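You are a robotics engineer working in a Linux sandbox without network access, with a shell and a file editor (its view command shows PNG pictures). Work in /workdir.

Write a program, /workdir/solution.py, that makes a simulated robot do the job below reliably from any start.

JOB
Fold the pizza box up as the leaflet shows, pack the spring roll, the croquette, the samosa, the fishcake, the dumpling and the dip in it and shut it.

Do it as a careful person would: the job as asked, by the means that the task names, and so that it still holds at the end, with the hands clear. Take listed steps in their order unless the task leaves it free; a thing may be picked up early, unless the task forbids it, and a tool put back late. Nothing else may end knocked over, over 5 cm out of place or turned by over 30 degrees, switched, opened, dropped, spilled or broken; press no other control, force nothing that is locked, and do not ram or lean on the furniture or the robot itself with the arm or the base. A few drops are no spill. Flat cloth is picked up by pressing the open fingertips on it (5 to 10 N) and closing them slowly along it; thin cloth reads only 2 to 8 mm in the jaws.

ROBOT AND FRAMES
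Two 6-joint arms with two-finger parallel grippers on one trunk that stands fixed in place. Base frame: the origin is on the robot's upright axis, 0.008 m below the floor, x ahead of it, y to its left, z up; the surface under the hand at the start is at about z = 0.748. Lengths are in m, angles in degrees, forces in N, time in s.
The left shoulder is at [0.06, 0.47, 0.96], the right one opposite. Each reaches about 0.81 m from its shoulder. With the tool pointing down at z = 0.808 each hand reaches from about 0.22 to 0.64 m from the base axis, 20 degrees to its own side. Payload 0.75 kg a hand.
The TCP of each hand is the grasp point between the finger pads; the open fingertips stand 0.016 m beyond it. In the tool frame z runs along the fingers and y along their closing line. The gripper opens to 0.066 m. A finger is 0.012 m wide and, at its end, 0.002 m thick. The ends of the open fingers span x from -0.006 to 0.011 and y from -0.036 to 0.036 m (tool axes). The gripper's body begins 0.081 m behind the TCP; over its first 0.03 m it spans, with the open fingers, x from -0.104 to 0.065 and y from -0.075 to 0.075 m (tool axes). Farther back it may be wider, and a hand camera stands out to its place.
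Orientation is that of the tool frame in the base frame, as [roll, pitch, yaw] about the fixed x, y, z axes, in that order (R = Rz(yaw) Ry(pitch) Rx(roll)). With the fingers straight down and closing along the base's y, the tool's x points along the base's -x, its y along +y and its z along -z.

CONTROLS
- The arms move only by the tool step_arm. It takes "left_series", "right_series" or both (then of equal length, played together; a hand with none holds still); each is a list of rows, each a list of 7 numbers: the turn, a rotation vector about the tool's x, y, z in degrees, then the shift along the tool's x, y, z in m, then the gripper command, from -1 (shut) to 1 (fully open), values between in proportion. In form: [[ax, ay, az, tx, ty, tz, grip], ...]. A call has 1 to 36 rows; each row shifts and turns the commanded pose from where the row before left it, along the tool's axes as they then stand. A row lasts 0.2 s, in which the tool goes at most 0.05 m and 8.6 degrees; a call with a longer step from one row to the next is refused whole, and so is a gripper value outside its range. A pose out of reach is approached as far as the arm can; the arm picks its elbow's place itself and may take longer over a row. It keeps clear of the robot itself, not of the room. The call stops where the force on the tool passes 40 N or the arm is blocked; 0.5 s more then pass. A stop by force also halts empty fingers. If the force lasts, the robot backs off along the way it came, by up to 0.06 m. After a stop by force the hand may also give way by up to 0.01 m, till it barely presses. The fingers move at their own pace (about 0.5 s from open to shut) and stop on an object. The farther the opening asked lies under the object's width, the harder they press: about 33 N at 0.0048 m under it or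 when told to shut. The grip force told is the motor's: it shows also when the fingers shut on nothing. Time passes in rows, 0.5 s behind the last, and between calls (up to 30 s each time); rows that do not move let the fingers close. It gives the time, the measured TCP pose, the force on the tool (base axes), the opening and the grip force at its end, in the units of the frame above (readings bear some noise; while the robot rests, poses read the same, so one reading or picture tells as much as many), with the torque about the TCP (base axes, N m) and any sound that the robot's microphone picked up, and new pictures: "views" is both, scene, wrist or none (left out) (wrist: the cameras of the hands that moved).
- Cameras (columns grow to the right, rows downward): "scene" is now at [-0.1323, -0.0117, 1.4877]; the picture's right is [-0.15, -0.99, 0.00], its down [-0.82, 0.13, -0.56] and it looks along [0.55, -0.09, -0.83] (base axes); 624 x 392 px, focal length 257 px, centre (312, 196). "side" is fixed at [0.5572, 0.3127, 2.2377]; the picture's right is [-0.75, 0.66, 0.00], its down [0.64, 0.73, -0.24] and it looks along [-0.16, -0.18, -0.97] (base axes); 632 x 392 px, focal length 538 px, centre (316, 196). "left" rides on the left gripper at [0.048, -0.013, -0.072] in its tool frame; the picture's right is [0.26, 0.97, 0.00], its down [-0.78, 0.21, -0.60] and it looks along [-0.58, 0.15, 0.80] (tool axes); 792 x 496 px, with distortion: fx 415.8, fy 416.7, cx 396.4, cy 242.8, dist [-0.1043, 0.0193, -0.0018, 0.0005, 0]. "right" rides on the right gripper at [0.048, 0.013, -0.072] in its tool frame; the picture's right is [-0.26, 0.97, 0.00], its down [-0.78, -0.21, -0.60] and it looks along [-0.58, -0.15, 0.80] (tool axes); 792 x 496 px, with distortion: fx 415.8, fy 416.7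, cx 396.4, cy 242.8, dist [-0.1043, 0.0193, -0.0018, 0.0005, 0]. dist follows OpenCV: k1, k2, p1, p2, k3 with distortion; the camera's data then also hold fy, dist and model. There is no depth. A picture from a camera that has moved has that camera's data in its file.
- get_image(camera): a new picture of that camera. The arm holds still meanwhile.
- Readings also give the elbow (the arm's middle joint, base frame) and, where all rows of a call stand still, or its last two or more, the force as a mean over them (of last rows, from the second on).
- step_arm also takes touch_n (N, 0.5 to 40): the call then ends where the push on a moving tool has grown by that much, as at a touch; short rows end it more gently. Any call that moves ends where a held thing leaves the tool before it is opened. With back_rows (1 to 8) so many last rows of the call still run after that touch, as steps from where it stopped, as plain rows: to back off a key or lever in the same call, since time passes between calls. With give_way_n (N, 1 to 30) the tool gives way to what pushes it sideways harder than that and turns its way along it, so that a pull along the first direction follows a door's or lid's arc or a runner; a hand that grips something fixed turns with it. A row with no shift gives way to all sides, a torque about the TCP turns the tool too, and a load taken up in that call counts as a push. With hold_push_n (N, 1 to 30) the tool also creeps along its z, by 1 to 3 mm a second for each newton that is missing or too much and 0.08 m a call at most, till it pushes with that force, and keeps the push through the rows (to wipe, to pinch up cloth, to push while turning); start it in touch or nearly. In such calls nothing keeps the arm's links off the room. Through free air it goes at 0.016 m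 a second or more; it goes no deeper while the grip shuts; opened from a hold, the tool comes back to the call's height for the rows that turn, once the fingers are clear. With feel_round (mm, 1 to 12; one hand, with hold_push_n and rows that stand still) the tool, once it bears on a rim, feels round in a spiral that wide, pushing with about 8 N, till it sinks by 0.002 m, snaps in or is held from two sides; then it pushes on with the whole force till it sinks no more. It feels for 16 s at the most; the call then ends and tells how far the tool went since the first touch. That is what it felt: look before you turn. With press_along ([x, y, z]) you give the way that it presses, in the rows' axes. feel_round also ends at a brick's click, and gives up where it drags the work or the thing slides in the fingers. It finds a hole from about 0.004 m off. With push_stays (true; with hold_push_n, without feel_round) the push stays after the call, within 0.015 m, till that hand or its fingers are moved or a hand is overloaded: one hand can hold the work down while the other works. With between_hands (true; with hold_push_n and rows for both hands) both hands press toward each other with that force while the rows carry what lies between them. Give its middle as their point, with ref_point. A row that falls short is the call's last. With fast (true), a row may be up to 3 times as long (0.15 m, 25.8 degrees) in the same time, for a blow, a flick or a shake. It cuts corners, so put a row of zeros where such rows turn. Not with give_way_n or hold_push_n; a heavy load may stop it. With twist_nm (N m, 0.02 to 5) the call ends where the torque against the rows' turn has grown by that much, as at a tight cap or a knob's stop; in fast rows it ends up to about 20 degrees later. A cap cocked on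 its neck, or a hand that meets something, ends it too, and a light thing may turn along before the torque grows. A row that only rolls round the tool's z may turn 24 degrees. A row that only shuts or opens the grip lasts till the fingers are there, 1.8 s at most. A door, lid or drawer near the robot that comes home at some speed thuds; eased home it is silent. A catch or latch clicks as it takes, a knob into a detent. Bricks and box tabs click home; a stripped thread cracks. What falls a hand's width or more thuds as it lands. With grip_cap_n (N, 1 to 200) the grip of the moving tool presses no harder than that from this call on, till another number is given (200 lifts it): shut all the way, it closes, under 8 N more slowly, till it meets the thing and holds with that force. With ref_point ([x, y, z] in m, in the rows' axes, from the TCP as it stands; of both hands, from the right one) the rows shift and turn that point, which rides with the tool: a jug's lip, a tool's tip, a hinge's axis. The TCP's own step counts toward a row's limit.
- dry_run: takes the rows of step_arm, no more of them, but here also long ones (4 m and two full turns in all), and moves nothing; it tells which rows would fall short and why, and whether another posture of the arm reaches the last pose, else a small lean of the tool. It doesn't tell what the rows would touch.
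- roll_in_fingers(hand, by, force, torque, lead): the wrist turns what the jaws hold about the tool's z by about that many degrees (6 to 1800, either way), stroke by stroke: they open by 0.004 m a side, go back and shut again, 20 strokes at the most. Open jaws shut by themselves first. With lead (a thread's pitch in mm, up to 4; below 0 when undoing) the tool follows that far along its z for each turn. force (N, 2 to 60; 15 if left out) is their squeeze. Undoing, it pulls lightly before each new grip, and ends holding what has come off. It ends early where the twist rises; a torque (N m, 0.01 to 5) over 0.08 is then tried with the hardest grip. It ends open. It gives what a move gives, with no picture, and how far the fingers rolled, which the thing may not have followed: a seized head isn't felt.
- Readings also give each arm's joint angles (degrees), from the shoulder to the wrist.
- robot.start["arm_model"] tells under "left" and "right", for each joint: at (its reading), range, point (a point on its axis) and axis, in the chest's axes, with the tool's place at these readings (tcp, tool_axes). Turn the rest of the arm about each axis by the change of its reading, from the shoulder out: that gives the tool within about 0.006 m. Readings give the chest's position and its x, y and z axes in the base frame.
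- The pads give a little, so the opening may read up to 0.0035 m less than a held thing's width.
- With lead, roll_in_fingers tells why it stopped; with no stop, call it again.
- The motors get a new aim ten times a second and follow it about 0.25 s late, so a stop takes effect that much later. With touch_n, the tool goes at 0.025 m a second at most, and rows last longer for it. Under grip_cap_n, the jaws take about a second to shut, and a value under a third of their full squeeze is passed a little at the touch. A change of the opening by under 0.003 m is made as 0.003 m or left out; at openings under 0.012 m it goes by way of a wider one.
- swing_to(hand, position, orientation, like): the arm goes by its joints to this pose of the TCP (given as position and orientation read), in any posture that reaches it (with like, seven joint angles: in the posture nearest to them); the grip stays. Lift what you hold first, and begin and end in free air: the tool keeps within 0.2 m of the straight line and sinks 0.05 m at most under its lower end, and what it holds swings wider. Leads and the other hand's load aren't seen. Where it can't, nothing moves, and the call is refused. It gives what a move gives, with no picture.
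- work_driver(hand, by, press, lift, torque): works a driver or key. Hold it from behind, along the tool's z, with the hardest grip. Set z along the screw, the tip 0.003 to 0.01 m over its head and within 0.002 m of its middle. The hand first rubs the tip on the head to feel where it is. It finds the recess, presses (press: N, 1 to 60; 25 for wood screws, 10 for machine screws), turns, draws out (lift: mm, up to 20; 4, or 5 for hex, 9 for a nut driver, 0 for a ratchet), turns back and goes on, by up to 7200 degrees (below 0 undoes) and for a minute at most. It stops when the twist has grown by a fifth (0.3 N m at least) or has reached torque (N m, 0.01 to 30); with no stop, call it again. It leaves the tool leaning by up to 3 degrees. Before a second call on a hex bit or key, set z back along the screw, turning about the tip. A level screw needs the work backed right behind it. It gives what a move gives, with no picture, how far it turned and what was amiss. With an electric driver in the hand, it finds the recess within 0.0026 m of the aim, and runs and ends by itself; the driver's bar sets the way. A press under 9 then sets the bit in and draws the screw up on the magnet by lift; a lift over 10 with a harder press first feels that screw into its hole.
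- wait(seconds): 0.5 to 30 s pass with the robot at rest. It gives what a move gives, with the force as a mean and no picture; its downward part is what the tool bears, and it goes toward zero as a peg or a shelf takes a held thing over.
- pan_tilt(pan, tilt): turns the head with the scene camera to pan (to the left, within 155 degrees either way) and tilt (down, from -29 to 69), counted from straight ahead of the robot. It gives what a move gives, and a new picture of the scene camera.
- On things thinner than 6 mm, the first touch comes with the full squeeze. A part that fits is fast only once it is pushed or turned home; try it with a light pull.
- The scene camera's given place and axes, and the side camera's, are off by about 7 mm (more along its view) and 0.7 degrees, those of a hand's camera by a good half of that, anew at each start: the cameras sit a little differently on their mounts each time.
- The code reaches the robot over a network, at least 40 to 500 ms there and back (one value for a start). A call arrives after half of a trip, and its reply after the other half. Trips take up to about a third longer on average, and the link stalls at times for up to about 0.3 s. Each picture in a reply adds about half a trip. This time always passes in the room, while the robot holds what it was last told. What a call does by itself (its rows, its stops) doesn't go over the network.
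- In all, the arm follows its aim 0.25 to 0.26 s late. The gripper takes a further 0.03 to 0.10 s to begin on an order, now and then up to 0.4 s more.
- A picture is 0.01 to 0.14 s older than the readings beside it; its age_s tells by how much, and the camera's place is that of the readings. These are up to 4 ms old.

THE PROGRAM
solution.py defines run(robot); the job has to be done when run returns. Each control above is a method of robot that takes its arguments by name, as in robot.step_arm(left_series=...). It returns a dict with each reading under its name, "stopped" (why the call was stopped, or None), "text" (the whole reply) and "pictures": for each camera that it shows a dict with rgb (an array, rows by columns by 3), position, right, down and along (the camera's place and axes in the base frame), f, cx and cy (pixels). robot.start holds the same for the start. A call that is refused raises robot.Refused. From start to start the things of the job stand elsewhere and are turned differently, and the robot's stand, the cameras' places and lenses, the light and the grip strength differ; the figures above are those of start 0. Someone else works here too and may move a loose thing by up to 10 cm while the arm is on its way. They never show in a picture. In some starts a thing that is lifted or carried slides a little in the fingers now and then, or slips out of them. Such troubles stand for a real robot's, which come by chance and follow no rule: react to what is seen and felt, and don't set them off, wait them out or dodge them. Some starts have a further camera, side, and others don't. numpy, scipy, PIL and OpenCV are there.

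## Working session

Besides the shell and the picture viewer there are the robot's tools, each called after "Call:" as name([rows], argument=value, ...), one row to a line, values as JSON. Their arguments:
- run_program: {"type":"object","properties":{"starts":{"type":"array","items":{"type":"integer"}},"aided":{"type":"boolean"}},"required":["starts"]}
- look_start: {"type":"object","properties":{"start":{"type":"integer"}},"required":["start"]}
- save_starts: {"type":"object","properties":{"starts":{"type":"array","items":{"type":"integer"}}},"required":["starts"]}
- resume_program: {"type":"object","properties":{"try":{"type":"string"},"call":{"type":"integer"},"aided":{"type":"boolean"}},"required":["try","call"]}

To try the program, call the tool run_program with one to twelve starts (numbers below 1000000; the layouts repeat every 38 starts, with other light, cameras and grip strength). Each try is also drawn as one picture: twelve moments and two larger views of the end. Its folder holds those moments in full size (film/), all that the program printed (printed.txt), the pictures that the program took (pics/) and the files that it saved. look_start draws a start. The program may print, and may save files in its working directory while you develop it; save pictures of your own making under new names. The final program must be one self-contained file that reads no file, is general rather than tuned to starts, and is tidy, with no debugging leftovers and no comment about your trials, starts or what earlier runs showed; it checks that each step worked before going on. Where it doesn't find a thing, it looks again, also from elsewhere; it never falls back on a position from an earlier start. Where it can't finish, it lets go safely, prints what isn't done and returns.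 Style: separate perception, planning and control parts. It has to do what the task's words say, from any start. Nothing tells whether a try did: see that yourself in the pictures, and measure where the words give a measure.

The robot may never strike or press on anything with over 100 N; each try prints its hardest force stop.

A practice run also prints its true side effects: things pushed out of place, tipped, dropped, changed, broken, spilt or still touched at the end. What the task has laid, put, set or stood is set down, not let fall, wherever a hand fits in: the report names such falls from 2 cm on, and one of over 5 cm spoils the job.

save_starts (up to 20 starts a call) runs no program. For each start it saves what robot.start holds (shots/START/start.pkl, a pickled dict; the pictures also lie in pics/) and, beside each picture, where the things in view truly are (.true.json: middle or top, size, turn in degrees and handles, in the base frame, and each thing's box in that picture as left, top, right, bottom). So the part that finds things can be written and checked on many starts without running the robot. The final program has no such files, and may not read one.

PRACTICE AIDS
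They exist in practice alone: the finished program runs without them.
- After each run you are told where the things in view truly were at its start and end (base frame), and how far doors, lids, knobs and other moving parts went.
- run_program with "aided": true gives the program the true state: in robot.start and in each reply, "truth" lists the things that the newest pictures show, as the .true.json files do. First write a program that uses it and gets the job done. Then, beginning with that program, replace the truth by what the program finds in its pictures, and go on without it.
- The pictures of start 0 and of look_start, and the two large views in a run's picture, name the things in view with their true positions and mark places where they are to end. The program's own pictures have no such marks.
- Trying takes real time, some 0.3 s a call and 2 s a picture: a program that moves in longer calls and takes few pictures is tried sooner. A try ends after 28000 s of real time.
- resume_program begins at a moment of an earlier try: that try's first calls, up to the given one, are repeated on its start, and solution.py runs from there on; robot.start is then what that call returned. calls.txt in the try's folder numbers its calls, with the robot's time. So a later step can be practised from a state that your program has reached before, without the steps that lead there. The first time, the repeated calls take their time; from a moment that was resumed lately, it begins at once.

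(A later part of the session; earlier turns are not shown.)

```bash
cd /workdir; cat src/a_geom.py src/b_model.py
```

```text
"""Folds a flat pizza box blank, packs six foods in it and shuts it.

The parts, in this order: geometry, models of the robot and the things,
perception, planning, and control (one arm, then the job).
"""

import re
from collections import namedtuple
from functools import cache, cached_property, partial
from itertools import combinations, product

import cv2
import numpy as np
from scipy.ndimage import distance_transform_edt, label, map_coordinates
from scipy.optimize import least_squares
from scipy.sparse.csgraph import shortest_path
from scipy.spatial import ConvexHull
from scipy.spatial.distance import cdist
from scipy.spatial.transform import Rotation


class Setback(Exception):
    """Something could not be found, planned or done."""


# ===========================================================================
# Geometry (metres and degrees; poses are 4 x 4 matrices or stacks of them)
# ===========================================================================

X, Y, Z = np.eye(3)
SAME = np.eye(4)


def unit(v):
    v = np.asarray(v, float)
    return v / np.maximum(np.linalg.norm(v, axis=-1, keepdims=True), 1e-12)


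def shift(x=0.0, y=0.0, z=0.0):
    pose = np.tile(SAME, np.broadcast(x, y, z).shape + (1, 1))
    pose[..., 0, 3], pose[..., 1, 3], pose[..., 2, 3] = x, y, z
    return pose


def turn(axis, degrees):
    x, y, z = axis
    cross = np.array([[0, -z, y, 0], [z, 0, -x, 0], [-y, x, 0, 0], [0, 0, 0, 0]])
    angle = np.radians(np.asarray(degrees, float))[..., None, None]
    return SAME + np.sin(angle) * cross + (1 - np.cos(angle)) * (cross @ cross)


def flat_pose(x, y, z, yaw):
    return shift(x, y, z) @ turn(Z, yaw)


def step_pose(step):
    """Pose from a rotation vector and a shift."""
    pose = shift(*step[3:])
    pose[:3, :3] = cv2.Rodrigues(np.radians(step[:3]))[0]
    return pose


def step_of(pose):
    return np.r_[Rotation.from_matrix(pose[:3, :3]).as_rotvec(degrees=True), pose[:3, 3]]


def axes(z, x):
    """Orientation with the given z axis whose x axis lies nearest to the given one."""
    z = unit(z)
    x = unit(x - z * np.dot(x, z))
    pose = SAME.copy()
    pose[:3, :3] = np.column_stack([x, np.cross(z, x), z])
    return pose


def inverse(pose):
    return np.linalg.inv(pose)


def place(pose):
    return pose[..., :3, 3]


def yaw_of(pose):
    return np.degrees(np.arctan2(pose[..., 1, 0], pose[..., 0, 0]))


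def apply(pose, points):
    """Takes rows of points from a frame to its parent."""
    return np.asarray(points, float) @ pose[..., :3, :3].swapaxes(-1, -2) + pose[..., None, :3, 3]


def between(start, end, metres, degrees):
    """Poses after start up to end, no farther apart than the given shift and turn."""
    step = step_of(inverse(start) @ end)
    count = int(np.ceil(max(np.linalg.norm(step[3:]) / metres, np.linalg.norm(step[:3]) / degrees, 1)))
    return [start @ step_pose(step * (i + 1) / count) for i in range(count)]


def is_near(pose, other):
    return len(between(pose, other, 0.02, 8)) == 1


def rectangle(x, y):
    return np.array([(x, -y), (x, y), (-x, y), (-x, -y)])


def circle(radius, corners=12):
    angles = np.arange(corners) * 2 * np.pi / corners
    return radius * np.column_stack([np.cos(angles), np.sin(angles)])


def at_height(outline, z):
    return np.column_stack([outline, np.full(len(outline), z)])


def rim_of(outline, spacing):
    """Points along the sides of an anticlockwise outline, and the outward direction at each."""
    points, outward = [], []
    corners = at_height(outline, 0)
    for a, b in zip(corners, np.roll(corners, -1, 0)):
        count = int(np.linalg.norm(b - a) / spacing)
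        points += [a + (b - a) * (i + 0.5) / count for i in range(count)]
        outward += [np.cross(unit(b - a), Z)] * count
    return np.reshape(points, (-1, 3)), np.reshape(outward, (-1, 3))


class Solid:
    """A convex body, given by the planes of its faces."""

    def __init__(self, planes):
        self.planes = planes

    @classmethod
    def prism(cls, outline, low, high):
        hull = ConvexHull(np.vstack([at_height(outline, low), at_height(outline, high)]))
        return cls(np.unique(hull.equations.round(7) + 0.0, axis=0))

    def at(self, frame):
        return Solid(self.planes @ inverse(frame))

    def heights(self, points):
        """How far the points lie above each face; the first axis counts the faces."""
        flat = self.planes[:, :3] @ points.reshape(-1, 3).T + self.planes[:, 3:]
        return flat.reshape(-1, *points.shape[:-1])

    def distance(self, points):
        return self.heights(points).max(0)

    def hit(self, origin, rays):
        """How far along each unit ray from the origin the body is met."""
        closing = -self.planes[:, :3] @ rays.T
        closing[abs(closing) < 1e-12] = 1e-12
        crossing = self.heights(origin[None]) / closing
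        enters = np.where(closing > 0, crossing, 0).max(0)
        leaves = np.where(closing < 0, crossing, np.inf).min(0)
        return np.where((enters < leaves) & (leaves > 0), enters, np.inf)


def depth_behind(solids, origin, points):
    """How far behind each point the line of sight first meets a solid; negative where the point is hidden."""
    ranges = np.linalg.norm(points - origin, axis=1)
    rays = (points - origin) / ranges[:, None]
    return np.min([solid.hit(origin, rays) for solid in solids], axis=0) - ranges


# ===========================================================================
# Model: the robot
# ===========================================================================
# Hand poses are those of the point midway between the fingertips, with the tool's axes.

HANDS = ("left", "right")
OTHER = {"left": "right", "right": "left"}
SIGN = {"left": 1, "right": -1, "near": -1, "far": 1}
SHOULDER = {side: np.array([0.06, 0.47 * SIGN[side], 0.96]) for side in HANDS}
UPPER_ARM, FOREARM = np.array([0.0595, 0, 0.3]), 0.3
CROOK = np.degrees(np.arctan2(UPPER_ARM[0], UPPER_ARM[2]))
TIP = shift(0.0027, 0, 0.016)  # the fingertips in the tool frame
WRIST_TO_TIP = shift(z=0.1997) @ TIP
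FULL_GAP = 0.066
DOWN = turn(Y, 180)
JOINT_LOW = np.array([-170, -100, CROOK + 12, -170, 10, -174])  # short of the stops and of singular postures
JOINT_HIGH = np.array([170, 69.5, 172, 170, 125, 174])
CAMERA_MOUNT = {side: shift(0.0457, -0.0127 * SIGN[side], -0.0885)
                @ axes((-0.5767, 0.1527 * SIGN[side], 0.8026), np.array([0.2559 * SIGN[side], 0.9667, 0]))
                for side in HANDS}

# Balls (x, y, z, radius) that fill the hand; those of a finger ride on its jaw.
FINGER_BALLS = np.array([(0, 0.001, -0.003, 0.003), (0, 0.002, -0.015, 0.006)] + [
    (s * x, y, z, r) for s in (1, -1)
    for x, y, z, r in ((0.007, 0.005, -0.03, 0.007), (0.011, 0.01, -0.046, 0.009), (0.015, 0.015, -0.066, 0.013))])
HAND_BALLS = np.vstack([
    FINGER_BALLS, FINGER_BALLS * [1, -1, 1, 1],
    [(x, s * y, z, 0.014) for x in (-0.012, 0.012) for s in (1, -1) for y, z in ((0.025, -0.1), (0.064, -0.108))],
    [(0.051, 0.012, -0.101, 0.013), (0.051, -0.012, -0.101, 0.013), (-0.092, 0, -0.136, 0.03),
     (-0.02, 0, -0.136, 0.033), (0, 0, -0.175, 0.043), (0, 0, -0.216, 0.04)]])
BALL_JAW = np.r_[np.repeat([0.5, -0.5], len(FINGER_BALLS)), np.zeros(len(HAND_BALLS) - 2 * len(FINGER_BALLS))]
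LINK_SHARES = np.linspace(0, 1, 7)[1:, None]
BALL_RADII = np.r_[HAND_BALLS[:, 3], np.full(2 * len(LINK_SHARES), 0.042)]

PLATFORM = Solid.prism([(-0.18, 0.77), (0.18, 0.77), (0.18, 0.809), (0.179, 0.81), (-0.18, 0.81)], -0.62, 0.62).at(turn(X, 90))
ROBOT_BODY = [PLATFORM] + [Solid.prism(circle(radius, 8) + SHOULDER[side][:2], 0.8, top)
                           for side in HANDS for radius, top in ((0.105, 0.9), (0.06, 1.0))]


def arm_chain(side, q):
    """Elbow, wrist and hand pose at the joint angles q."""
    q = np.moveaxis(q, -1, 0)
    elbow = shift(*SHOULDER[side]) @ turn(Z, q[0]) @ turn(Y, q[1]) @ shift(*UPPER_ARM)
    wrist = elbow @ turn(Y, q[2]) @ shift(z=FOREARM)
    return place(elbow), place(wrist), wrist @ turn(Z, q[3]) @ turn(Y, q[4]) @ turn(Z, q[5]) @ WRIST_TO_TIP


def forward(side, q):
    return arm_chain(side, q)[2]


def joints_for(side, hand):
    """Elbow-up joint angles for a hand pose; beyond its reach the elbow comes out overstretched."""
    x, y, z = np.moveaxis(place(hand @ inverse(WRIST_TO_TIP)) - SHOULDER[side], -1, 0)
    upper = np.linalg.norm(UPPER_ARM)
    cosine = (x * x + y * y + z * z - upper ** 2 - FOREARM ** 2) / (2 * upper * FOREARM)
    bend = np.arccos(np.clip(cosine, -1, 1)) - np.arccosh(np.maximum(cosine, 1))
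    lean = np.arctan2(np.hypot(x, y), z) - np.arctan2(FOREARM * np.sin(bend), upper + FOREARM * np.cos(bend))
    waist, lean, bend = np.degrees([np.arctan2(y, x), lean, bend])
    m = turn(Y, -lean - bend) @ turn(Z, -waist) @ hand
    wrist = np.degrees([np.arctan2(m[..., 1, 2], m[..., 0, 2]), np.arccos(np.clip(m[..., 2, 2], -1, 1)),
                        np.arctan2(m[..., 2, 1], -m[..., 2, 0])])
    return np.stack([waist, lean - CROOK, bend + CROOK, *wrist], -1)


def hand_balls(hand, gap):
    return apply(hand, HAND_BALLS[:, :3] + np.multiply.outer(gap, BALL_JAW)[..., None] * Y)


def arm_balls(side, q, gap):
    """Middles of the balls of BALL_RADII: hand, forearm and upper arm."""
    elbow, wrist, hand = arm_chain(side, q)
    links = [a[..., None, :] + LINK_SHARES * (b - a)[..., None, :] for a, b in ((wrist, elbow), (elbow, SHOULDER[side]))]
    return np.concatenate([hand_balls(hand, gap), *links], -2)


def read_joints(reply, side):
    """Joint angles that go with the hand pose which the motors report."""
    roll, pitch, yaw = reply[f"{side}_orientation"]
    return joints_for(side, flat_pose(*reply[f"{side}_position"], yaw) @ turn(Y, pitch) @ turn(X, roll) @ TIP)


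# ===========================================================================
# Model: the box
# ===========================================================================
# The box frame lies in the middle of the floor panel, half way through the card, with y
# toward the lid and x away from the robot. Outlines are given as on the flat blank.

CARD = 0.003
HALF_WIDTH, HALF_LENGTH, WALL_HEIGHT = 0.1015, 0.1067, 0.0514
Panel = namedtuple("Panel", "parent crease width outline solid")


def box_panels():
    panels = {}

    def add(name, parent, crease, outward, outline):
        outline = np.array(outline)[ConvexHull(outline).vertices]
        panels[name] = Panel(parent, shift(*crease) @ axes(Z, outward), ((outline - crease) @ outward[:2]).max(),
                             outline, Solid.prism(outline, -CARD / 2, CARD / 2))

    def across(name, parent, outward, inner, outer):
        add(name, parent, (0, inner[1]), outward, [(s * x, y) for x, y in (inner, outer) for s in (1, -1)])

    across("floor", None, Y, (HALF_WIDTH, -HALF_LENGTH), (HALF_WIDTH, HALF_LENGTH))
    across("front wall", "floor", -Y, (0.103, -HALF_LENGTH), (0.103, -0.1578))
    across("wall top", "front wall", -Y, (0.103, -0.1578), (0.0985, -0.1644))
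    across("inner wall", "wall top", -Y, (0.0985, -0.1644), (0.0965, -0.2127))
    across("back wall", "floor", Y, (0.102, HALF_LENGTH), (0.102, 0.158))
    across("lid", "back wall", Y, (0.0965, 0.158), (0.0965, 0.36))
    across("lid flap", "lid", Y, (0.093, 0.36), (0.083, 0.403))
    for name in "near", "far":
        s = np.array([SIGN[name], 1])
        add(f"{name} tab", "inner wall", s * (0.056, -0.2127), -Y,
            s * [(0.038, -0.2127), (0.041, -0.2155), (0.072, -0.2155), (0.075, -0.2127)])
        add(f"{name} side", "floor", s * (HALF_WIDTH, 0), s[0] * X,
            s * [(HALF_WIDTH, -0.1032), (0.1529, -0.1032), (0.1529, 0.1032), (HALF_WIDTH, 0.1032)])
        for end, e in ("front", s * (1, -1)), ("back", s):
            add(f"{name} {end} ear", f"{name} side", e * (0.1285, 0.1032), e[1] * Y,
                e * [(0.1055, 0.1032), (0.1515, 0.1032), (0.1515, 0.1415), (0.142, 0.1612), (0.1055, 0.1612)])
        add(f"{name} wing", "lid", s * (0.0965, 0.273), s[0] * X,
            s * [(0.0965, 0.163), (0.113, 0.1695), (0.122, 0.178), (0.132, 0.193), (0.141, 0.21),
                 (0.141, 0.337), (0.0965, 0.3535)])
    return panels


PANELS = box_panels()
SIDES = ("near side", "far side")
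EARS = ("near front ear", "far front ear", "near back ear", "far back ear")
FRONT = ("front wall", "wall top", "inner wall")
BACK = ("back wall", "lid")
LID = (*BACK, "lid flap")
WINGS = ("far wing", "near wing")


def carried_by(names):
    """The named panels and all that hang on them."""
    found = set(names)
    for name, panel in PANELS.items():
        if panel.parent in found:
            found.add(name)
    return found


class Box:
    """Where the box is and how far each panel is folded at its crease."""

    def __init__(self, frame, angles=None):
        self.frame = frame
        self.angles = dict.fromkeys(PANELS, 0.0) | (angles or {})

    def folded(self, angles):
        return Box(self.frame, self.angles | angles)

    def placed(self, frame):
        return Box(frame, self.angles)

    def crease(self, name, angle):
        """Frame in the middle of a crease: x runs out along the panel when folded by the angle, z is its inner face."""
        panel = PANELS[name]
        return self.panel_frame(panel.parent) @ panel.crease @ turn(-Y, angle)

    def panel_frame(self, name):
        """Takes a panel's points from the flat blank to the base frame."""
        if name == "floor":
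            return self.frame
        return self.crease(name, self.angles[name]) @ inverse(PANELS[name].crease)

    @cached_property
    def frames(self):
        return np.stack(np.broadcast_arrays(*[self.panel_frame(name) for name in PANELS]), -3)

    @cached_property
    def solids(self):
        return [panel.solid.at(frame) for panel, frame in zip(PANELS.values(), self.frames)]


# ===========================================================================
# Model: the other things (frames on the surface that they stand on)
# ===========================================================================

BOARD_OUTLINE, BOARD_HEIGHT = rectangle(0.095, 0.155), 0.01
BOARD = Solid.prism(BOARD_OUTLINE, -0.05, BOARD_HEIGHT)

# The leaflet is a tent. Its frame lies in the middle of the printed face's foot, with x into the tent.
LEAFLET = Solid.prism([(0, 0), (0.193, 0), (0.0965, 0.265)], -0.21, 0.21).at(turn(X, 90))
LEAFLET_FACE = turn(Y, 20) @ axes(-X, -Y)
LEAFLET_PICTURES = [rectangle(0.0358, 0.0358) + (0.0998, 0.0493),
                    np.array([(-0.0903, 0.0135), (-0.0447, 0.0505), (-0.0443, 0.0675), (-0.108, 0.0935),
                              (-0.154, 0.058), (-0.1545, 0.0405)]),
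                    np.array([(0.153, 0.1265), (0.1875, 0.1515), (0.138, 0.1705), (0.1015, 0.1455)])]


# A food's outline and height, the share of its height where it is widest, its colour (red over blue and over green,
# as logarithms, against the table's), the turn after which it looks the same, the turn from one good grip to the next,
# and its place in the box.
Food = namedtuple("Food", "outline height widest tint period grip_step slot")


def rounded_bar(length, width):
    ends = circle(width / 2) @ turn(Z, 15)[:2, :2] * (0.6, 1.035)
    return ends + np.sign(ends) * (length / 2 - 0.29 * width, 0)


FOODS = {
    "spring roll": Food(rounded_bar(0.085, 0.027), 0.024, 0.5, (0.8, 0.31), 180, 180, (-0.052, 0.035)),
    "croquette": Food(rounded_bar(0.056, 0.029), 0.026, 0.5, (1.0, 0.43), 180, 180, (0.052, 0.02)),
    "samosa": Food(circle(1, 6)[:, ::-1] * np.tile([[0.03], [0.021]], (3, 1)), 0.02, 0.4, (0.8, 0.24), 120, 60, (0.004, 0.058)),
    "fishcake": Food(circle(0.0245), 0.018, 0.5, (0.8, 0.34), 1, 30, (0.0, -0.004)),
    "dumpling": Food(circle(0.0225), 0.026, 0.45, (0.04, 0.0), 1, 30, (0.038, -0.046)),
    "dip": Food(circle(0.0225), 0.031, 1.0, (-0.12, 0.0), 1, 30, (-0.038, -0.046)),
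}
FOOD_SOLIDS = {name: Solid.prism(food.outline, -0.02, food.height) for name, food in FOODS.items()}


class World:
    """What is known of the things on the table."""

    def __init__(self, box, board, leaflet):
        self.box, self.board, self.leaflet = box, board, leaflet
        self.foods = {}  # frames by name
        self.table_map = None

    @property
    def table_height(self):
        return self.board[2, 3]

    def in_box(self, frame):
        return all(abs(place(inverse(self.box.frame) @ frame)[:2]) < HALF_WIDTH)

    def on_surface(self, frame):
        """The frame brought to the height of what lies under it."""
        on_board = all(abs(place(inverse(self.board) @ frame)[:2]) < BOARD_OUTLINE.max(0))
        return shift(z=self.table_height + (BOARD_HEIGHT if on_board else CARD * self.in_box(frame)) - frame[2, 3]) @ frame

    def update_box(self, box):
        """What lies in the box has moved with it."""
        motion = box.frame @ inverse(self.box.frame)
        self.foods |= {name: motion @ frame for name, frame in self.foods.items() if self.in_box(frame)}
        self.box = box
```

```bash
cd /workdir; cat src/c_see.py
```

```text
# ===========================================================================
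# Perception: pictures
# ===========================================================================

CAMERAS = (*HANDS, "scene")
CARD_WARMTH = 0.31  # logarithm of the card's red over blue, against the table's
NOT_CARD = np.array([-2.75, 0, 3.75])  # colour weights that give 0 on card, however lit, and 1 on the table
BRIGHT = np.full(3, 2 / 3)
FIELD = at_height(list(product(np.arange(-1.3, 1.3, 0.016), np.arange(-0.85, 0.85, 0.016))), 1)  # rays through a picture
Edges = namedtuple("Edges", "parts points pixels normals weights")


class Calibration:
    """What has been learnt about the arms and the cameras."""

    def __init__(self):
        self.offsets = {side: np.zeros(6) for side in HANDS}  # true joint angles less the read ones
        self.mounts = {camera: np.zeros(6) for camera in CAMERAS}  # steps from the nominal camera poses
        self.gains = {camera: np.ones(3) for camera in CAMERAS}  # colour gains that make the table grey


class View:
    """A picture with the stance that the robot had for it."""

    def __init__(self, reply, camera, calibration):
        self.camera, self.calibration, self.picture = camera, calibration, reply["pictures"][camera]
        self.joints = {side: read_joints(reply, side) for side in HANDS}
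        self.gaps = {side: reply[f"{side}_finger_gap"] for side in HANDS}
        self.hidden = self.robot_mask()
        colour = cv2.GaussianBlur(self.picture["rgb"].astype(np.float32), (0, 0), 1.0) + 3
        self.colour = colour / np.percentile(colour[..., 0][~self.hidden], 80)

    @property
    def eye(self):
        """The camera's pose by the present calibration."""
        if self.camera in HANDS:
            side = self.camera
            nominal = forward(side, self.joints[side] + self.calibration.offsets[side]) @ CAMERA_MOUNT[side]
        else:
            nominal = shift(*self.picture["position"]) @ axes(self.picture["along"], np.array(self.picture["right"]))
        return nominal @ step_pose(self.calibration.mounts[self.camera])

    def project(self, points, eye):
        lens = self.picture
        x, y, z = np.moveaxis((points - place(eye)) @ eye[:3, :3], -1, 0)
        x, y = x / np.maximum(z, 0.002), y / np.maximum(z, 0.002)
        if lens.get("dist") is not None:
            k1, k2, p1, p2, k3 = lens["dist"]
            r2 = np.minimum(x * x + y * y, 4)
            gain = 1 + r2 * (k1 + r2 * (k2 + r2 * k3)) + 2 * np.clip(p1 * y + p2 * x, -0.1, 0.1)
            x, y = x * gain + p2 * r2, y * gain + p1 * r2
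        return np.stack([lens["f"] * x + lens["cx"], lens.get("fy", lens["f"]) * y + lens["cy"]], -1)

    def pixels_a_metre(self, points, eye):
        return self.picture["f"] / np.maximum((points - place(eye)) @ eye[:3, 2], 0.04)

    def robot_mask(self):
        mask, eye = np.zeros(self.picture["rgb"].shape[:2], np.uint8), self.eye
        far = apply(eye, 2 * FIELD)
        for pixel in self.project(far[depth_behind(ROBOT_BODY, place(eye), far) < 0], eye).astype(int).tolist():
            cv2.circle(mask, pixel, 6, 1, -1)
        for side in HANDS:
            if side == self.camera:
                sections = ((0.002, 0.006, 0.004), (-0.03, 0.016, 0.012), (-0.045, 0.023, 0.021), (-0.062, 0.031, 0.03))
                finger = np.array([(x, self.gaps[side] / 2 + y, z) for z, half, thick in sections
                                   for x in (-half, half) for y in (-0.002, thick)])
                mount = CAMERA_MOUNT[side] @ step_pose(self.calibration.mounts[side])
                for s in 1, -1:
                    cv2.fillConvexPoly(mask, cv2.convexHull(np.int32(self.project(finger * (1, s, 1), mount))), 1)
            else:
                balls = arm_balls(side, self.joints[side] + self.calibration.offsets[side], self.gaps[side])
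                radii = (BALL_RADII + 0.006) * self.pixels_a_metre(balls, eye)
                ahead = (balls - place(eye)) @ eye[:3, 2] > 0.03
                for middle, radius in zip(self.project(balls, eye)[ahead], radii[ahead]):
                    cv2.circle(mask, middle.astype(int).tolist(), int(radius), 1, -1)
        return mask > 0

    @cached_property
    def open_colour(self):
        return np.where(self.hidden[..., None], np.nan, self.colour).astype(np.float32)

    def colours(self, pixels):
        """Colours at pixels, the lit table being about (1, 1, 1); NaN on the robot and outside the picture."""
        grid = np.float32(np.clip(pixels, -9, 9999)).reshape(-1, pixels.shape[-2], 2)
        found = cv2.remap(self.open_colour, grid, None, cv2.INTER_LINEAR, borderValue=(np.nan,) * 3)
        return found.reshape(*pixels.shape[:-1], 3) * self.calibration.gains[self.camera]

    def across(self, points, along, outward, eye):
        """Pixels of points on an edge, and the picture's direction straight out across the edge."""
        pixels = self.project(points, eye)
        normals = unit((self.project(points + 1e-4 * along, eye) - pixels)[..., ::-1] * (1, -1))
        out = np.sum(normals * (self.project(points + 1e-4 * outward, eye) - pixels), -1, keepdims=True)
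        return pixels, np.where(out < 0, -normals, normals)


def warmth(colours):
    return np.log(colours[..., 0] / colours[..., 2])


def strongest_rise(profiles, steps, reach, either_way=False):
    """Where along each profile (sampled at the steps, in pixels) it rises most within reach, and by how much."""
    rise, steps = profiles[:, 8:] - profiles[:, :-8], steps[4:-4]
    rise = np.nan_to_num(np.where(either_way, abs(rise), rise))
    best = (rise * np.maximum(1 - (steps / (reach + 2)) ** 4, 0)).argmax(1)
    strength = rise[np.arange(len(rise)), best]
    share = np.maximum(rise - 0.7 * strength[:, None], 0) * (abs(steps - steps[best, None]) < 3.5)
    return share @ steps / (share.sum(1) + 1e-9), strength


# ===========================================================================
# Perception: finding things in views from above
# ===========================================================================

class Grid:
    """Level cells over a part of the table."""

    def __init__(self, low, high, cell):
        self.low, self.cell = np.asarray(low, float), cell
        self.xy = np.stack(np.meshgrid(*[np.arange(a, b, cell) for a, b in zip(low, high)], indexing="ij"), -1)

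    def cells(self, points):
        return (points[..., :2] - self.low) / self.cell

    def colours(self, views, z, solids=()):
        """The median of what the views show at the height z; NaN where none shows it."""
        points = at_height(self.xy.reshape(-1, 2), z)
        layers = []
        for view in views:
            pixels = view.project(points, view.eye)
            pixels[depth_behind([*ROBOT_BODY, *solids], place(view.eye), points) < 0] = -9
            layers.append(view.colours(pixels.reshape(self.xy.shape)))
        layers = np.array(layers)
        order = np.argsort(layers.sum(-1, keepdims=True), 0)
        middle = np.take_along_axis(order, np.isfinite(layers[..., :1]).sum(0, keepdims=True) // 2, 0)
        return np.take_along_axis(layers, middle, 0)[0]

    def search(self, layers, band, yaws):
        """Where a pattern fits best: score, x, y and yaw.

        Each layer gives outlines, a map of what belongs inside them and one of what belongs in a band round them.
        """
        size = max(np.linalg.norm(outline, axis=1).max() for outlines, _, _ in layers for outline in outlines)
        half = int((size + band) / self.cell) + 1
        found = []
        for yaw in yaws:
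            score = 0
            for outlines, inside, outside in layers:
                shape = filled([outline @ turn(Z, -yaw)[:2, :2] / self.cell + half for outline in outlines],
                               (2 * half + 1,) * 2)
                ring = (distance_transform_edt(~shape) * self.cell < band) & ~shape
                for values, mask in (inside, shape), (outside, ring):
                    score += cv2.filter2D(np.float32(np.nan_to_num(values)), -1, np.float32(mask / mask.sum()),
                                          borderType=cv2.BORDER_CONSTANT) / (2 * len(layers))
            found.append((score.max(), *self.xy.reshape(-1, 2)[score.argmax()], yaw))
        return max(found)


def filled(polygons, shape):
    mask = np.zeros(shape, np.uint8)
    for polygon in polygons:
        cv2.fillPoly(mask, [np.int32(np.round(polygon[:, ::-1] * 16))], 1, shift=4)
    return mask > 0


def likeness(value, wanted, within):
    """1 near the wanted value, 0 at the given distance from it, -1 far off."""
    return np.clip(2.5 * (1 - abs(value - wanted) / within), -1, 1)


TABLE_GRID = Grid((0.0, -0.7), (1.0, 0.95), 0.004)
TABLE_GUESS = 0.742


def learn_table_colour(views, world=None):
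    """Sets each camera's gains by the table round the blank or, before that is found, by the brightest ground."""
    if world is None:
        points = at_height(Grid((0.25, -0.3), (0.55, 0.6), 0.01).xy.reshape(-1, 2), TABLE_GUESS)
    else:
        outlines = [TABLE_GRID.cells(apply(world.box.frame, at_height(panel.outline, 0))) for panel in PANELS.values()]
        away = distance_transform_edt(~filled(outlines, TABLE_GRID.xy.shape[:2])) * TABLE_GRID.cell
        points = at_height(TABLE_GRID.xy[(away > 0.012) & (away < 0.04)], world.table_height)
    for camera in CAMERAS:
        colours = np.vstack([view.colours(view.project(points, view.eye)) for view in views if view.camera == camera])
        colours = colours[np.isfinite(colours[:, 0])]
        if len(colours) > 50:
            colours = colours[colours[:, 2] >= np.percentile(colours[:, 2], 85 if world is None else 40)]
            views[0].calibration.gains[camera] *= np.median(colours[:, :1] / colours, axis=0)


def find_things(views, table_height):
    """Finds the flat blank, the board and the leaflet."""
    def found(name, layers, yaws):
        score, x, y, yaw = TABLE_GRID.search(layers, 0.028, yaws)
        if score < 0.33:
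            raise Setback(f"the {name} was not found")
        return flat_pose(x, y, table_height, yaw)

    colours = TABLE_GRID.colours(views, table_height + 0.005)
    card = likeness(warmth(colours), CARD_WARMTH + 0.06, 0.22)
    box = found("blank", [([panel.outline for panel in PANELS.values()], card, -card)], range(-90, 91, 2))
    slate = np.minimum(likeness(warmth(colours), -0.4, 0.22), likeness(colours[..., 2], 0.55, 0.35))
    board = found("board", [([BOARD_OUTLINE], slate, likeness(warmth(colours), 0.1, 0.25))], range(0, 180, 3))
    layers = []
    for outline in LEAFLET_PICTURES:
        middle = apply(LEAFLET_FACE, at_height(outline, 0)).mean(0)
        warm = warmth(TABLE_GRID.colours(views, table_height + middle[2]))
        layers.append(([circle(0.03) + middle[:2]], likeness(warm, 0.5, 0.35), likeness(warm, -0.1, 0.22)))
    return World(Box(box @ shift(z=CARD / 2)), board, found("leaflet", layers, range(-60, 61, 2)))


def map_table(views, world):
    """For each cell, how far it lies within the table, and how far from the other things that lie there."""
    def depth_within(mask):
        return (distance_transform_edt(mask) - distance_transform_edt(~mask)) * TABLE_GRID.cell

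    def smoothed(mask):
        return cv2.medianBlur(np.uint8(mask), 7) > 0

    colours = TABLE_GRID.colours(views, world.table_height, [LEAFLET.at(world.leaflet)])
    outlines = [(world.box.frame, panel.outline) for panel in PANELS.values()]
    outlines += [(world.board, BOARD_OUTLINE), (world.leaflet, rectangle(0.12, 0.23) + (0.1, 0))]
    known = filled([TABLE_GRID.cells(apply(frame, at_height(outline, 0))) for frame, outline in outlines], colours.shape[:2])
    gaudy = smoothed((warmth(colours) > 0.6) | (colours[..., 0] > 1.3 * colours[..., 1])) & (depth_within(known) < -0.03)
    pieces, _ = label(smoothed(known | ((warmth(colours) > -0.09) & (colours[..., 0] > 0.45))) & ~gaudy)
    ground = pieces == pieces[tuple(TABLE_GRID.cells(place(world.box.frame)).astype(int))]
    before_edge = (np.cumsum(ground, 0) == 0) & ground.any(0)
    return np.array([depth_within(ground), depth_within((ground | before_edge) & ~gaudy)])


def find_foods(views, names, middle, reach, height):
    """Finds those of the foods that stand at the given height within reach of a place; their frames by name."""
    grid = Grid(middle[:2] - reach - 0.05, middle[:2] + reach + 0.05, 0.0015)
    taken, found = np.zeros(grid.xy.shape[:2], bool), {}
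    maps = {}
    for name in names:
        food = FOODS[name]
        colours = grid.colours(views, height + food.height * food.widest)
        warm, red = warmth(colours), np.log(colours[..., 0] / colours[..., 1])
        if food.tint[0] > CARD_WARMTH:
            kind = np.minimum(likeness(warm, 1.2, 0.62), likeness(red / np.maximum(warm, 0.1), 0.37, 0.2))
            hue = likeness(red / np.maximum(warm, 0.1), food.tint[1] / food.tint[0], 0.08)
        else:
            kind = np.minimum(likeness(warm, -0.02, 0.24), likeness(colours[..., 0], 1.4, 0.78))
            hue = likeness(warm, food.tint[0], 0.1)
        maps[name] = (np.minimum(kind, 0.75 + 0.25 * hue), -kind)
    while maps:
        (score, x, y, yaw), name = max(
            (grid.search([([FOODS[name].outline], np.where(taken, -1, inside), np.where(taken, 0.5, outside))], 0.007,
                         range(0, FOODS[name].period, 4)), name) for name, (inside, outside) in maps.items())
        if score < 0.4:
            break
        del maps[name]
        found[name] = flat_pose(x, y, height, yaw)
        taken |= filled([grid.cells(apply(found[name], at_height(1.1 * FOODS[name].outline, 0)))], taken.shape)
    return found


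# ===========================================================================
# Perception: fitting the models to the edges in the pictures
# ===========================================================================

PARTS = [*PANELS, "board", "leaflet"]


def part_rims():
    """Points round all flat parts: their part, place, outward direction and half thickness."""
    shapes = [(name, panel.outline, 0.006, CARD / 2) for name, panel in PANELS.items()]
    shapes += [("board", BOARD_OUTLINE, 0.012, BOARD_HEIGHT / 2)]
    shapes += [("leaflet", outline, 0.012, 0.0) for outline in LEAFLET_PICTURES]
    rows = [(PARTS.index(name), point, outward, half)
            for name, outline, spacing, half in shapes for point, outward in zip(*rim_of(outline, spacing))]
    return [np.array(column) for column in zip(*rows)]


RIM_PARTS, RIM_POINTS, RIM_OUTWARD, RIM_HALF = part_rims()


def part_frames(world):
    return np.concatenate([world.box.frames, [world.board @ shift(z=BOARD_HEIGHT / 2), world.leaflet @ LEAFLET_FACE]])


def moved(frames, points, share=1):
    """Takes each point by its own frame to the base frame; with a share of 0, each direction."""
    return np.einsum("...ij,...j->...i", frames[..., :3, :3], points) + share * place(frames)


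def match_edges(view, eye, world, names, metres, pixels):
    """Finds the outlines of the named parts in a view, within the given metres plus pixels of where they are expected.

    All points of the outline that should show are returned; those that were not found have no weight.
    """
    chosen = np.isin(RIM_PARTS, [PARTS.index(name) for name in names])
    parts, points, outward = RIM_PARTS[chosen], RIM_POINTS[chosen], RIM_OUTWARD[chosen]
    frames, origin = part_frames(world)[parts], place(eye)
    sight = moved(inverse(frames), origin) - points
    points = points - np.sign(sight[:, 2:] * np.sum(sight * outward, 1, keepdims=True)) * RIM_HALF[chosen, None] * Z
    along, spots = moved(frames, np.cross(Z, outward), 0), moved(frames, points)
    beside = unit(np.cross(along, spots - origin))
    beside *= np.sign(np.sum(beside * moved(frames, outward + np.sign(points * Z), 0), 1, keepdims=True))
    behind = depth_behind(world.box.solids, origin, spots + 0.003 * beside)
    on_card = np.isfinite(np.minimum(behind, depth_behind(world.box.solids, origin, spots + 0.008 * beside)))
    middles, normals = view.across(spots, along, beside, eye)
    shown = depth_behind([*world.box.solids, *ROBOT_BODY, LEAFLET.at(world.leaflet)], origin, spots) > -0.003
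    shown &= np.isfinite(view.colours(middles[:, None] + normals[:, None] * [[-3], [3]])).all((1, 2))
    shown &= ~on_card | (np.isfinite(behind) & (behind > 0.015))
    if not shown.any():
        return Edges(parts[:0], points[:0], middles[:0], normals[:0], np.zeros(0))
    parts, points, middles, normals, on_card = parts[shown], points[shown], middles[shown], normals[shown], on_card[shown]
    reach = pixels + metres * view.pixels_a_metre(spots[shown], eye)[:, None]
    steps = np.arange(-int(reach.max()) - 5, int(reach.max()) + 5.1, 0.5)
    colours = view.colours(middles[:, None] + normals[:, None] * steps[:, None])
    mix = np.where((on_card | (parts == PARTS.index("board")))[:, None], BRIGHT, NOT_CARD)
    offsets, strength = strongest_rise(np.einsum("nsc,nc->ns", colours, mix), steps, reach, on_card[:, None])
    return Edges(parts, points, middles + normals * offsets[:, None], normals,
                 (strength > 0.22) * np.where(on_card, 0.5, 1.0))


def misfit(view, eye, frames, edges):
    """Pixels by which each edge point is off."""
    return np.sum((view.project(moved(frames[edges.parts], edges.points), eye) - edges.pixels) * edges.normals, 1)


def softened(errors, scale):
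    """Lets errors beyond the scale count for ever less."""
    return np.sign(errors) * np.sqrt(np.log1p((errors / scale) ** 2))


MOUNT_SPREAD = np.array([0.3, 0.3, 0.3, 0.004, 0.004, 0.004])
OFFSET_SPREAD = np.array([0.8, 0.6, 0.8, 2.5, 2.5, 2.5])


def match_fingers(views):
    """Finds the open fingers' edges in the views of one hand, and by them how its camera sits."""
    view, rows = views[0], []
    for s in 1, -1:
        for start, end, count in (((-0.0039, 0, 0), (0.0038, 0, 0), 6),
                                  ((-0.00545, 0.0001, -0.002), (-0.01315, 0.0018, -0.03), 8),
                                  ((0.0054, 0.0027, -0.002), (0.01215, 0.00655, -0.025), 8)):
            line = np.linspace(start, end, count)
            rows += [np.multiply((p + Y * FULL_GAP / 2, unit(line[-1] - line[0]), p - (0, 0.002, -0.015)), (1, s, 1))
                     for p in line]
    points, along, outward = np.moveaxis(rows, 1, 0)
    light = np.sqrt(np.mean([other.colour.mean(2) for other in views], axis=0))
    mount = np.zeros(6)

    def eye(step):
        return CAMERA_MOUNT[view.camera] @ step_pose(step)

    for reach in 35, 20, 8, 4, 3:
        middles, normals = view.across(points, along, outward, eye(mount))
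        steps = np.arange(-reach - 5, reach + 5.1, 0.5)
        lines = middles[:, None] + normals[:, None] * steps[:, None]
        offsets, _ = strongest_rise(map_coordinates(light, [lines[..., 1], lines[..., 0]], order=1), steps, reach)
        edges = Edges(np.zeros(len(points), int), points, middles + normals * offsets[:, None], normals, 1)
        mount = least_squares(lambda step: np.r_[softened(misfit(view, eye(step), SAME[None], edges), reach / 3),
                                                 step / MOUNT_SPREAD], mount, x_scale=MOUNT_SPREAD).x
    view.calibration.mounts[view.camera] = mount
    return edges


def calibrate(views, fingers, world, reaches):
    """Fits the joints' offsets, the cameras' mounts and the things' places to all views together."""
    calibration = views[0].calibration
    spread = np.r_[np.tile(OFFSET_SPREAD, 2), np.tile(MOUNT_SPREAD, 2), 2 * MOUNT_SPREAD,
                   np.tile([0.05, 0.05, 10], 3), 0.02]

    def adopt(x):
        calibration.offsets = dict(zip(HANDS, x[:12].reshape(2, 6)))
        calibration.mounts = dict(zip(CAMERAS, x[12:30].reshape(3, 6)))
        box, board, leaflet = [frame @ flat_pose(dx, dy, x[39], yaw) for frame, (dx, dy, yaw)
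                               in zip((world.box.frame, world.board, world.leaflet), x[30:39].reshape(3, 3))]
        return World(Box(box), board, leaflet)

    def errors(x):
        frames, parts = part_frames(adopt(x)), [x / spread]
        for view, edges in zip(views, matches):
            off = softened(misfit(view, view.eye, frames, edges), reach / 3) * reach / 3
            parts.append(off * edges.weights * (4 if view.camera == "scene" else 2) / np.sqrt(len(off) + 20))
        for side in HANDS:
            view = next(view for view in views if view.camera == side)
            eye = CAMERA_MOUNT[side] @ step_pose(calibration.mounts[side])
            parts.append(softened(misfit(view, eye, SAME[None], fingers[side]), 2))
        return np.concatenate(parts)

    for reach in reaches:
        matches = [match_edges(view, view.eye, world, PARTS, 0, reach / (3 if view.camera == "scene" else 1))
                   for view in views]
        start = np.concatenate([*calibration.offsets.values(), *calibration.mounts.values(), np.zeros(10)])
        world = adopt(least_squares(errors, start, x_scale=spread, max_nfev=8, method="lm").x)
    return world


# ===========================================================================
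# Perception: following the box as it is folded and moved
# ===========================================================================

def contrast(views, guesses, names, every):
    """For a stack of guessed boxes, how plainly the views show edges round the named panels."""
    chosen = np.flatnonzero(np.isin(RIM_PARTS, [PARTS.index(name) for name in names]))[::every]
    frames = guesses.frames[:, RIM_PARTS[chosen]]
    spots = moved(frames, RIM_POINTS[chosen])
    along, outward = [moved(frames, way, 0) for way in (np.cross(Z, RIM_OUTWARD[chosen]), RIM_OUTWARD[chosen])]
    total = 0
    for view in views:
        pixels, normals = view.across(spots, along, outward, view.eye)
        step = normals * (1 + 0.005 * view.pixels_a_metre(spots, view.eye))[..., None]
        inner, outer = view.colours(pixels - step), view.colours(pixels + step)
        edge = np.clip(np.maximum((outer - inner) @ NOT_CARD, abs((outer - inner) @ BRIGHT)), 0, 0.5)
        total += np.nansum(edge - np.clip(inner @ NOT_CARD - 0.4, 0, 0.5), -1)
    return total


def search_place(views, box, names, metres, degrees):
    offsets = np.arange(-metres, metres + 0.001, 0.006)
    x, y = np.reshape(np.meshgrid(offsets, offsets), (2, -1))
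    found = []
    for yaw in range(-degrees, degrees + 1, 2):
        frames = box.frame @ flat_pose(x, y, 0, yaw)
        scores = contrast(views, box.placed(frames), names, 4)
        found.append((scores.max(), frames[scores.argmax()]))
    return box.placed(max(found, key=lambda pair: pair[0])[1])


def search_angles(views, box, ranges):
    """Tries the angles in the ranges, crease by crease; creases that lie close one after another are tried together."""
    chains = [chain for chain in (FRONT, BACK) if set(chain) <= set(ranges)]
    for group in chains + [[name] for name in PANELS if name in ranges and name not in sum(chains, ())]:
        angles = np.array(list(product(*[np.arange(ranges[name][0], ranges[name][1] + 1, max(2.0, 4 * len(group) - 6))
                                         for name in group])))
        scores = contrast(views, box.folded(dict(zip(group, angles.T))), carried_by(group), len(group))
        box = box.folded(dict(zip(group, angles[scores.argmax()])))
    return box


def fit_box(views, world, box, names):
    """Fits the box's place and the named creases to the edges in the views, as the first view's hand has it.

    Gives the box, the share of its outline that was found, and for each crease the length of edge that bears it out.
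    """
    play = np.array([0.25, 0.25, 0.25, 0.002, 0.002, 0.002])
    spread = np.r_[0.01, 0.01, 3, [8] * len(names), play * (1, 1, 1, 0.25, 0.25, 0.25), np.tile(play, len(views) - 1)]
    eyes = [view.eye for view in views]

    def unpack(x):
        angles = {name: box.angles[name] + change for name, change in zip(names, x[3:])}
        guess = box.placed(box.frame @ flat_pose(x[0], x[1], 0, x[2])).folded(angles)
        steps = x[3 + len(names):].reshape(-1, 6)
        return World(guess, world.board, world.leaflet), [eye @ step_pose(step) for eye, step in zip(eyes, steps)]

    def match(x, metres):
        guess, looks = unpack(x)
        matches = [match_edges(view, eye, guess, PANELS, metres, 2) for view, eye in zip(views, looks)]
        scales = [0.7 + metres / 4 * view.pixels_a_metre(moved(guess.box.frames[edges.parts], edges.points), eye)
                  for view, eye, edges in zip(views, looks, matches)]
        return matches, np.concatenate(scales), np.concatenate([edges.weights for edges in matches])

    def offsets(x):
        guess, looks = unpack(x)
        return np.concatenate([misfit(view, eye, guess.box.frames, edges) for view, eye, edges in zip(views, looks, matches)])

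    x = np.zeros(len(spread))
    for metres in 0.008, 0.005, 0.003:
        matches, scales, weights = match(x, metres)
        x = least_squares(lambda x: np.r_[softened(offsets(x), scales) * weights * 0.7, x / spread], x,
                          x_scale=spread, max_nfev=6).x
    parts = np.concatenate([edges.parts for edges in matches])
    votes = np.where((weights > 0) & (abs(offsets(x)) < 2.2 * scales), 1, -1)
    support = {name: 0.006 * votes[np.isin(parts, [PARTS.index(part) for part in carried_by([name])])].sum() for name in names}
    return unpack(x)[0].box, (votes > 0).sum() / (len(votes) + 15), support


def track_box(views, world, ranges):
    """The box as the views show it, the creases named in ranges being sought anew; raises if they leave it in doubt."""
    def fit(metres, degrees):
        guess = search_place(views, world.box, set(PANELS) - carried_by(ranges), metres, degrees)
        return fit_box(views, world, search_angles(views, guess, ranges), loose)

    lid_is_up = sum(world.box.angles[name] for name in BACK) > 10
    loose = [name for name in PANELS if name in ranges or lid_is_up and name in BACK]
    fits = [fit(0, 0), fit(0.018, 6)]
    if max(share for _, share, _ in fits) < 0.7:
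        fits.append(fit(0.132, 40))
    box, share, support = max(fits, key=lambda found: found[1])
    if share < 0.6:
        raise Setback("the box was not seen clearly")
    for name, length in support.items():
        if length < 0.04:
            raise Setback(f"the {name} was not seen clearly")
    return box
```

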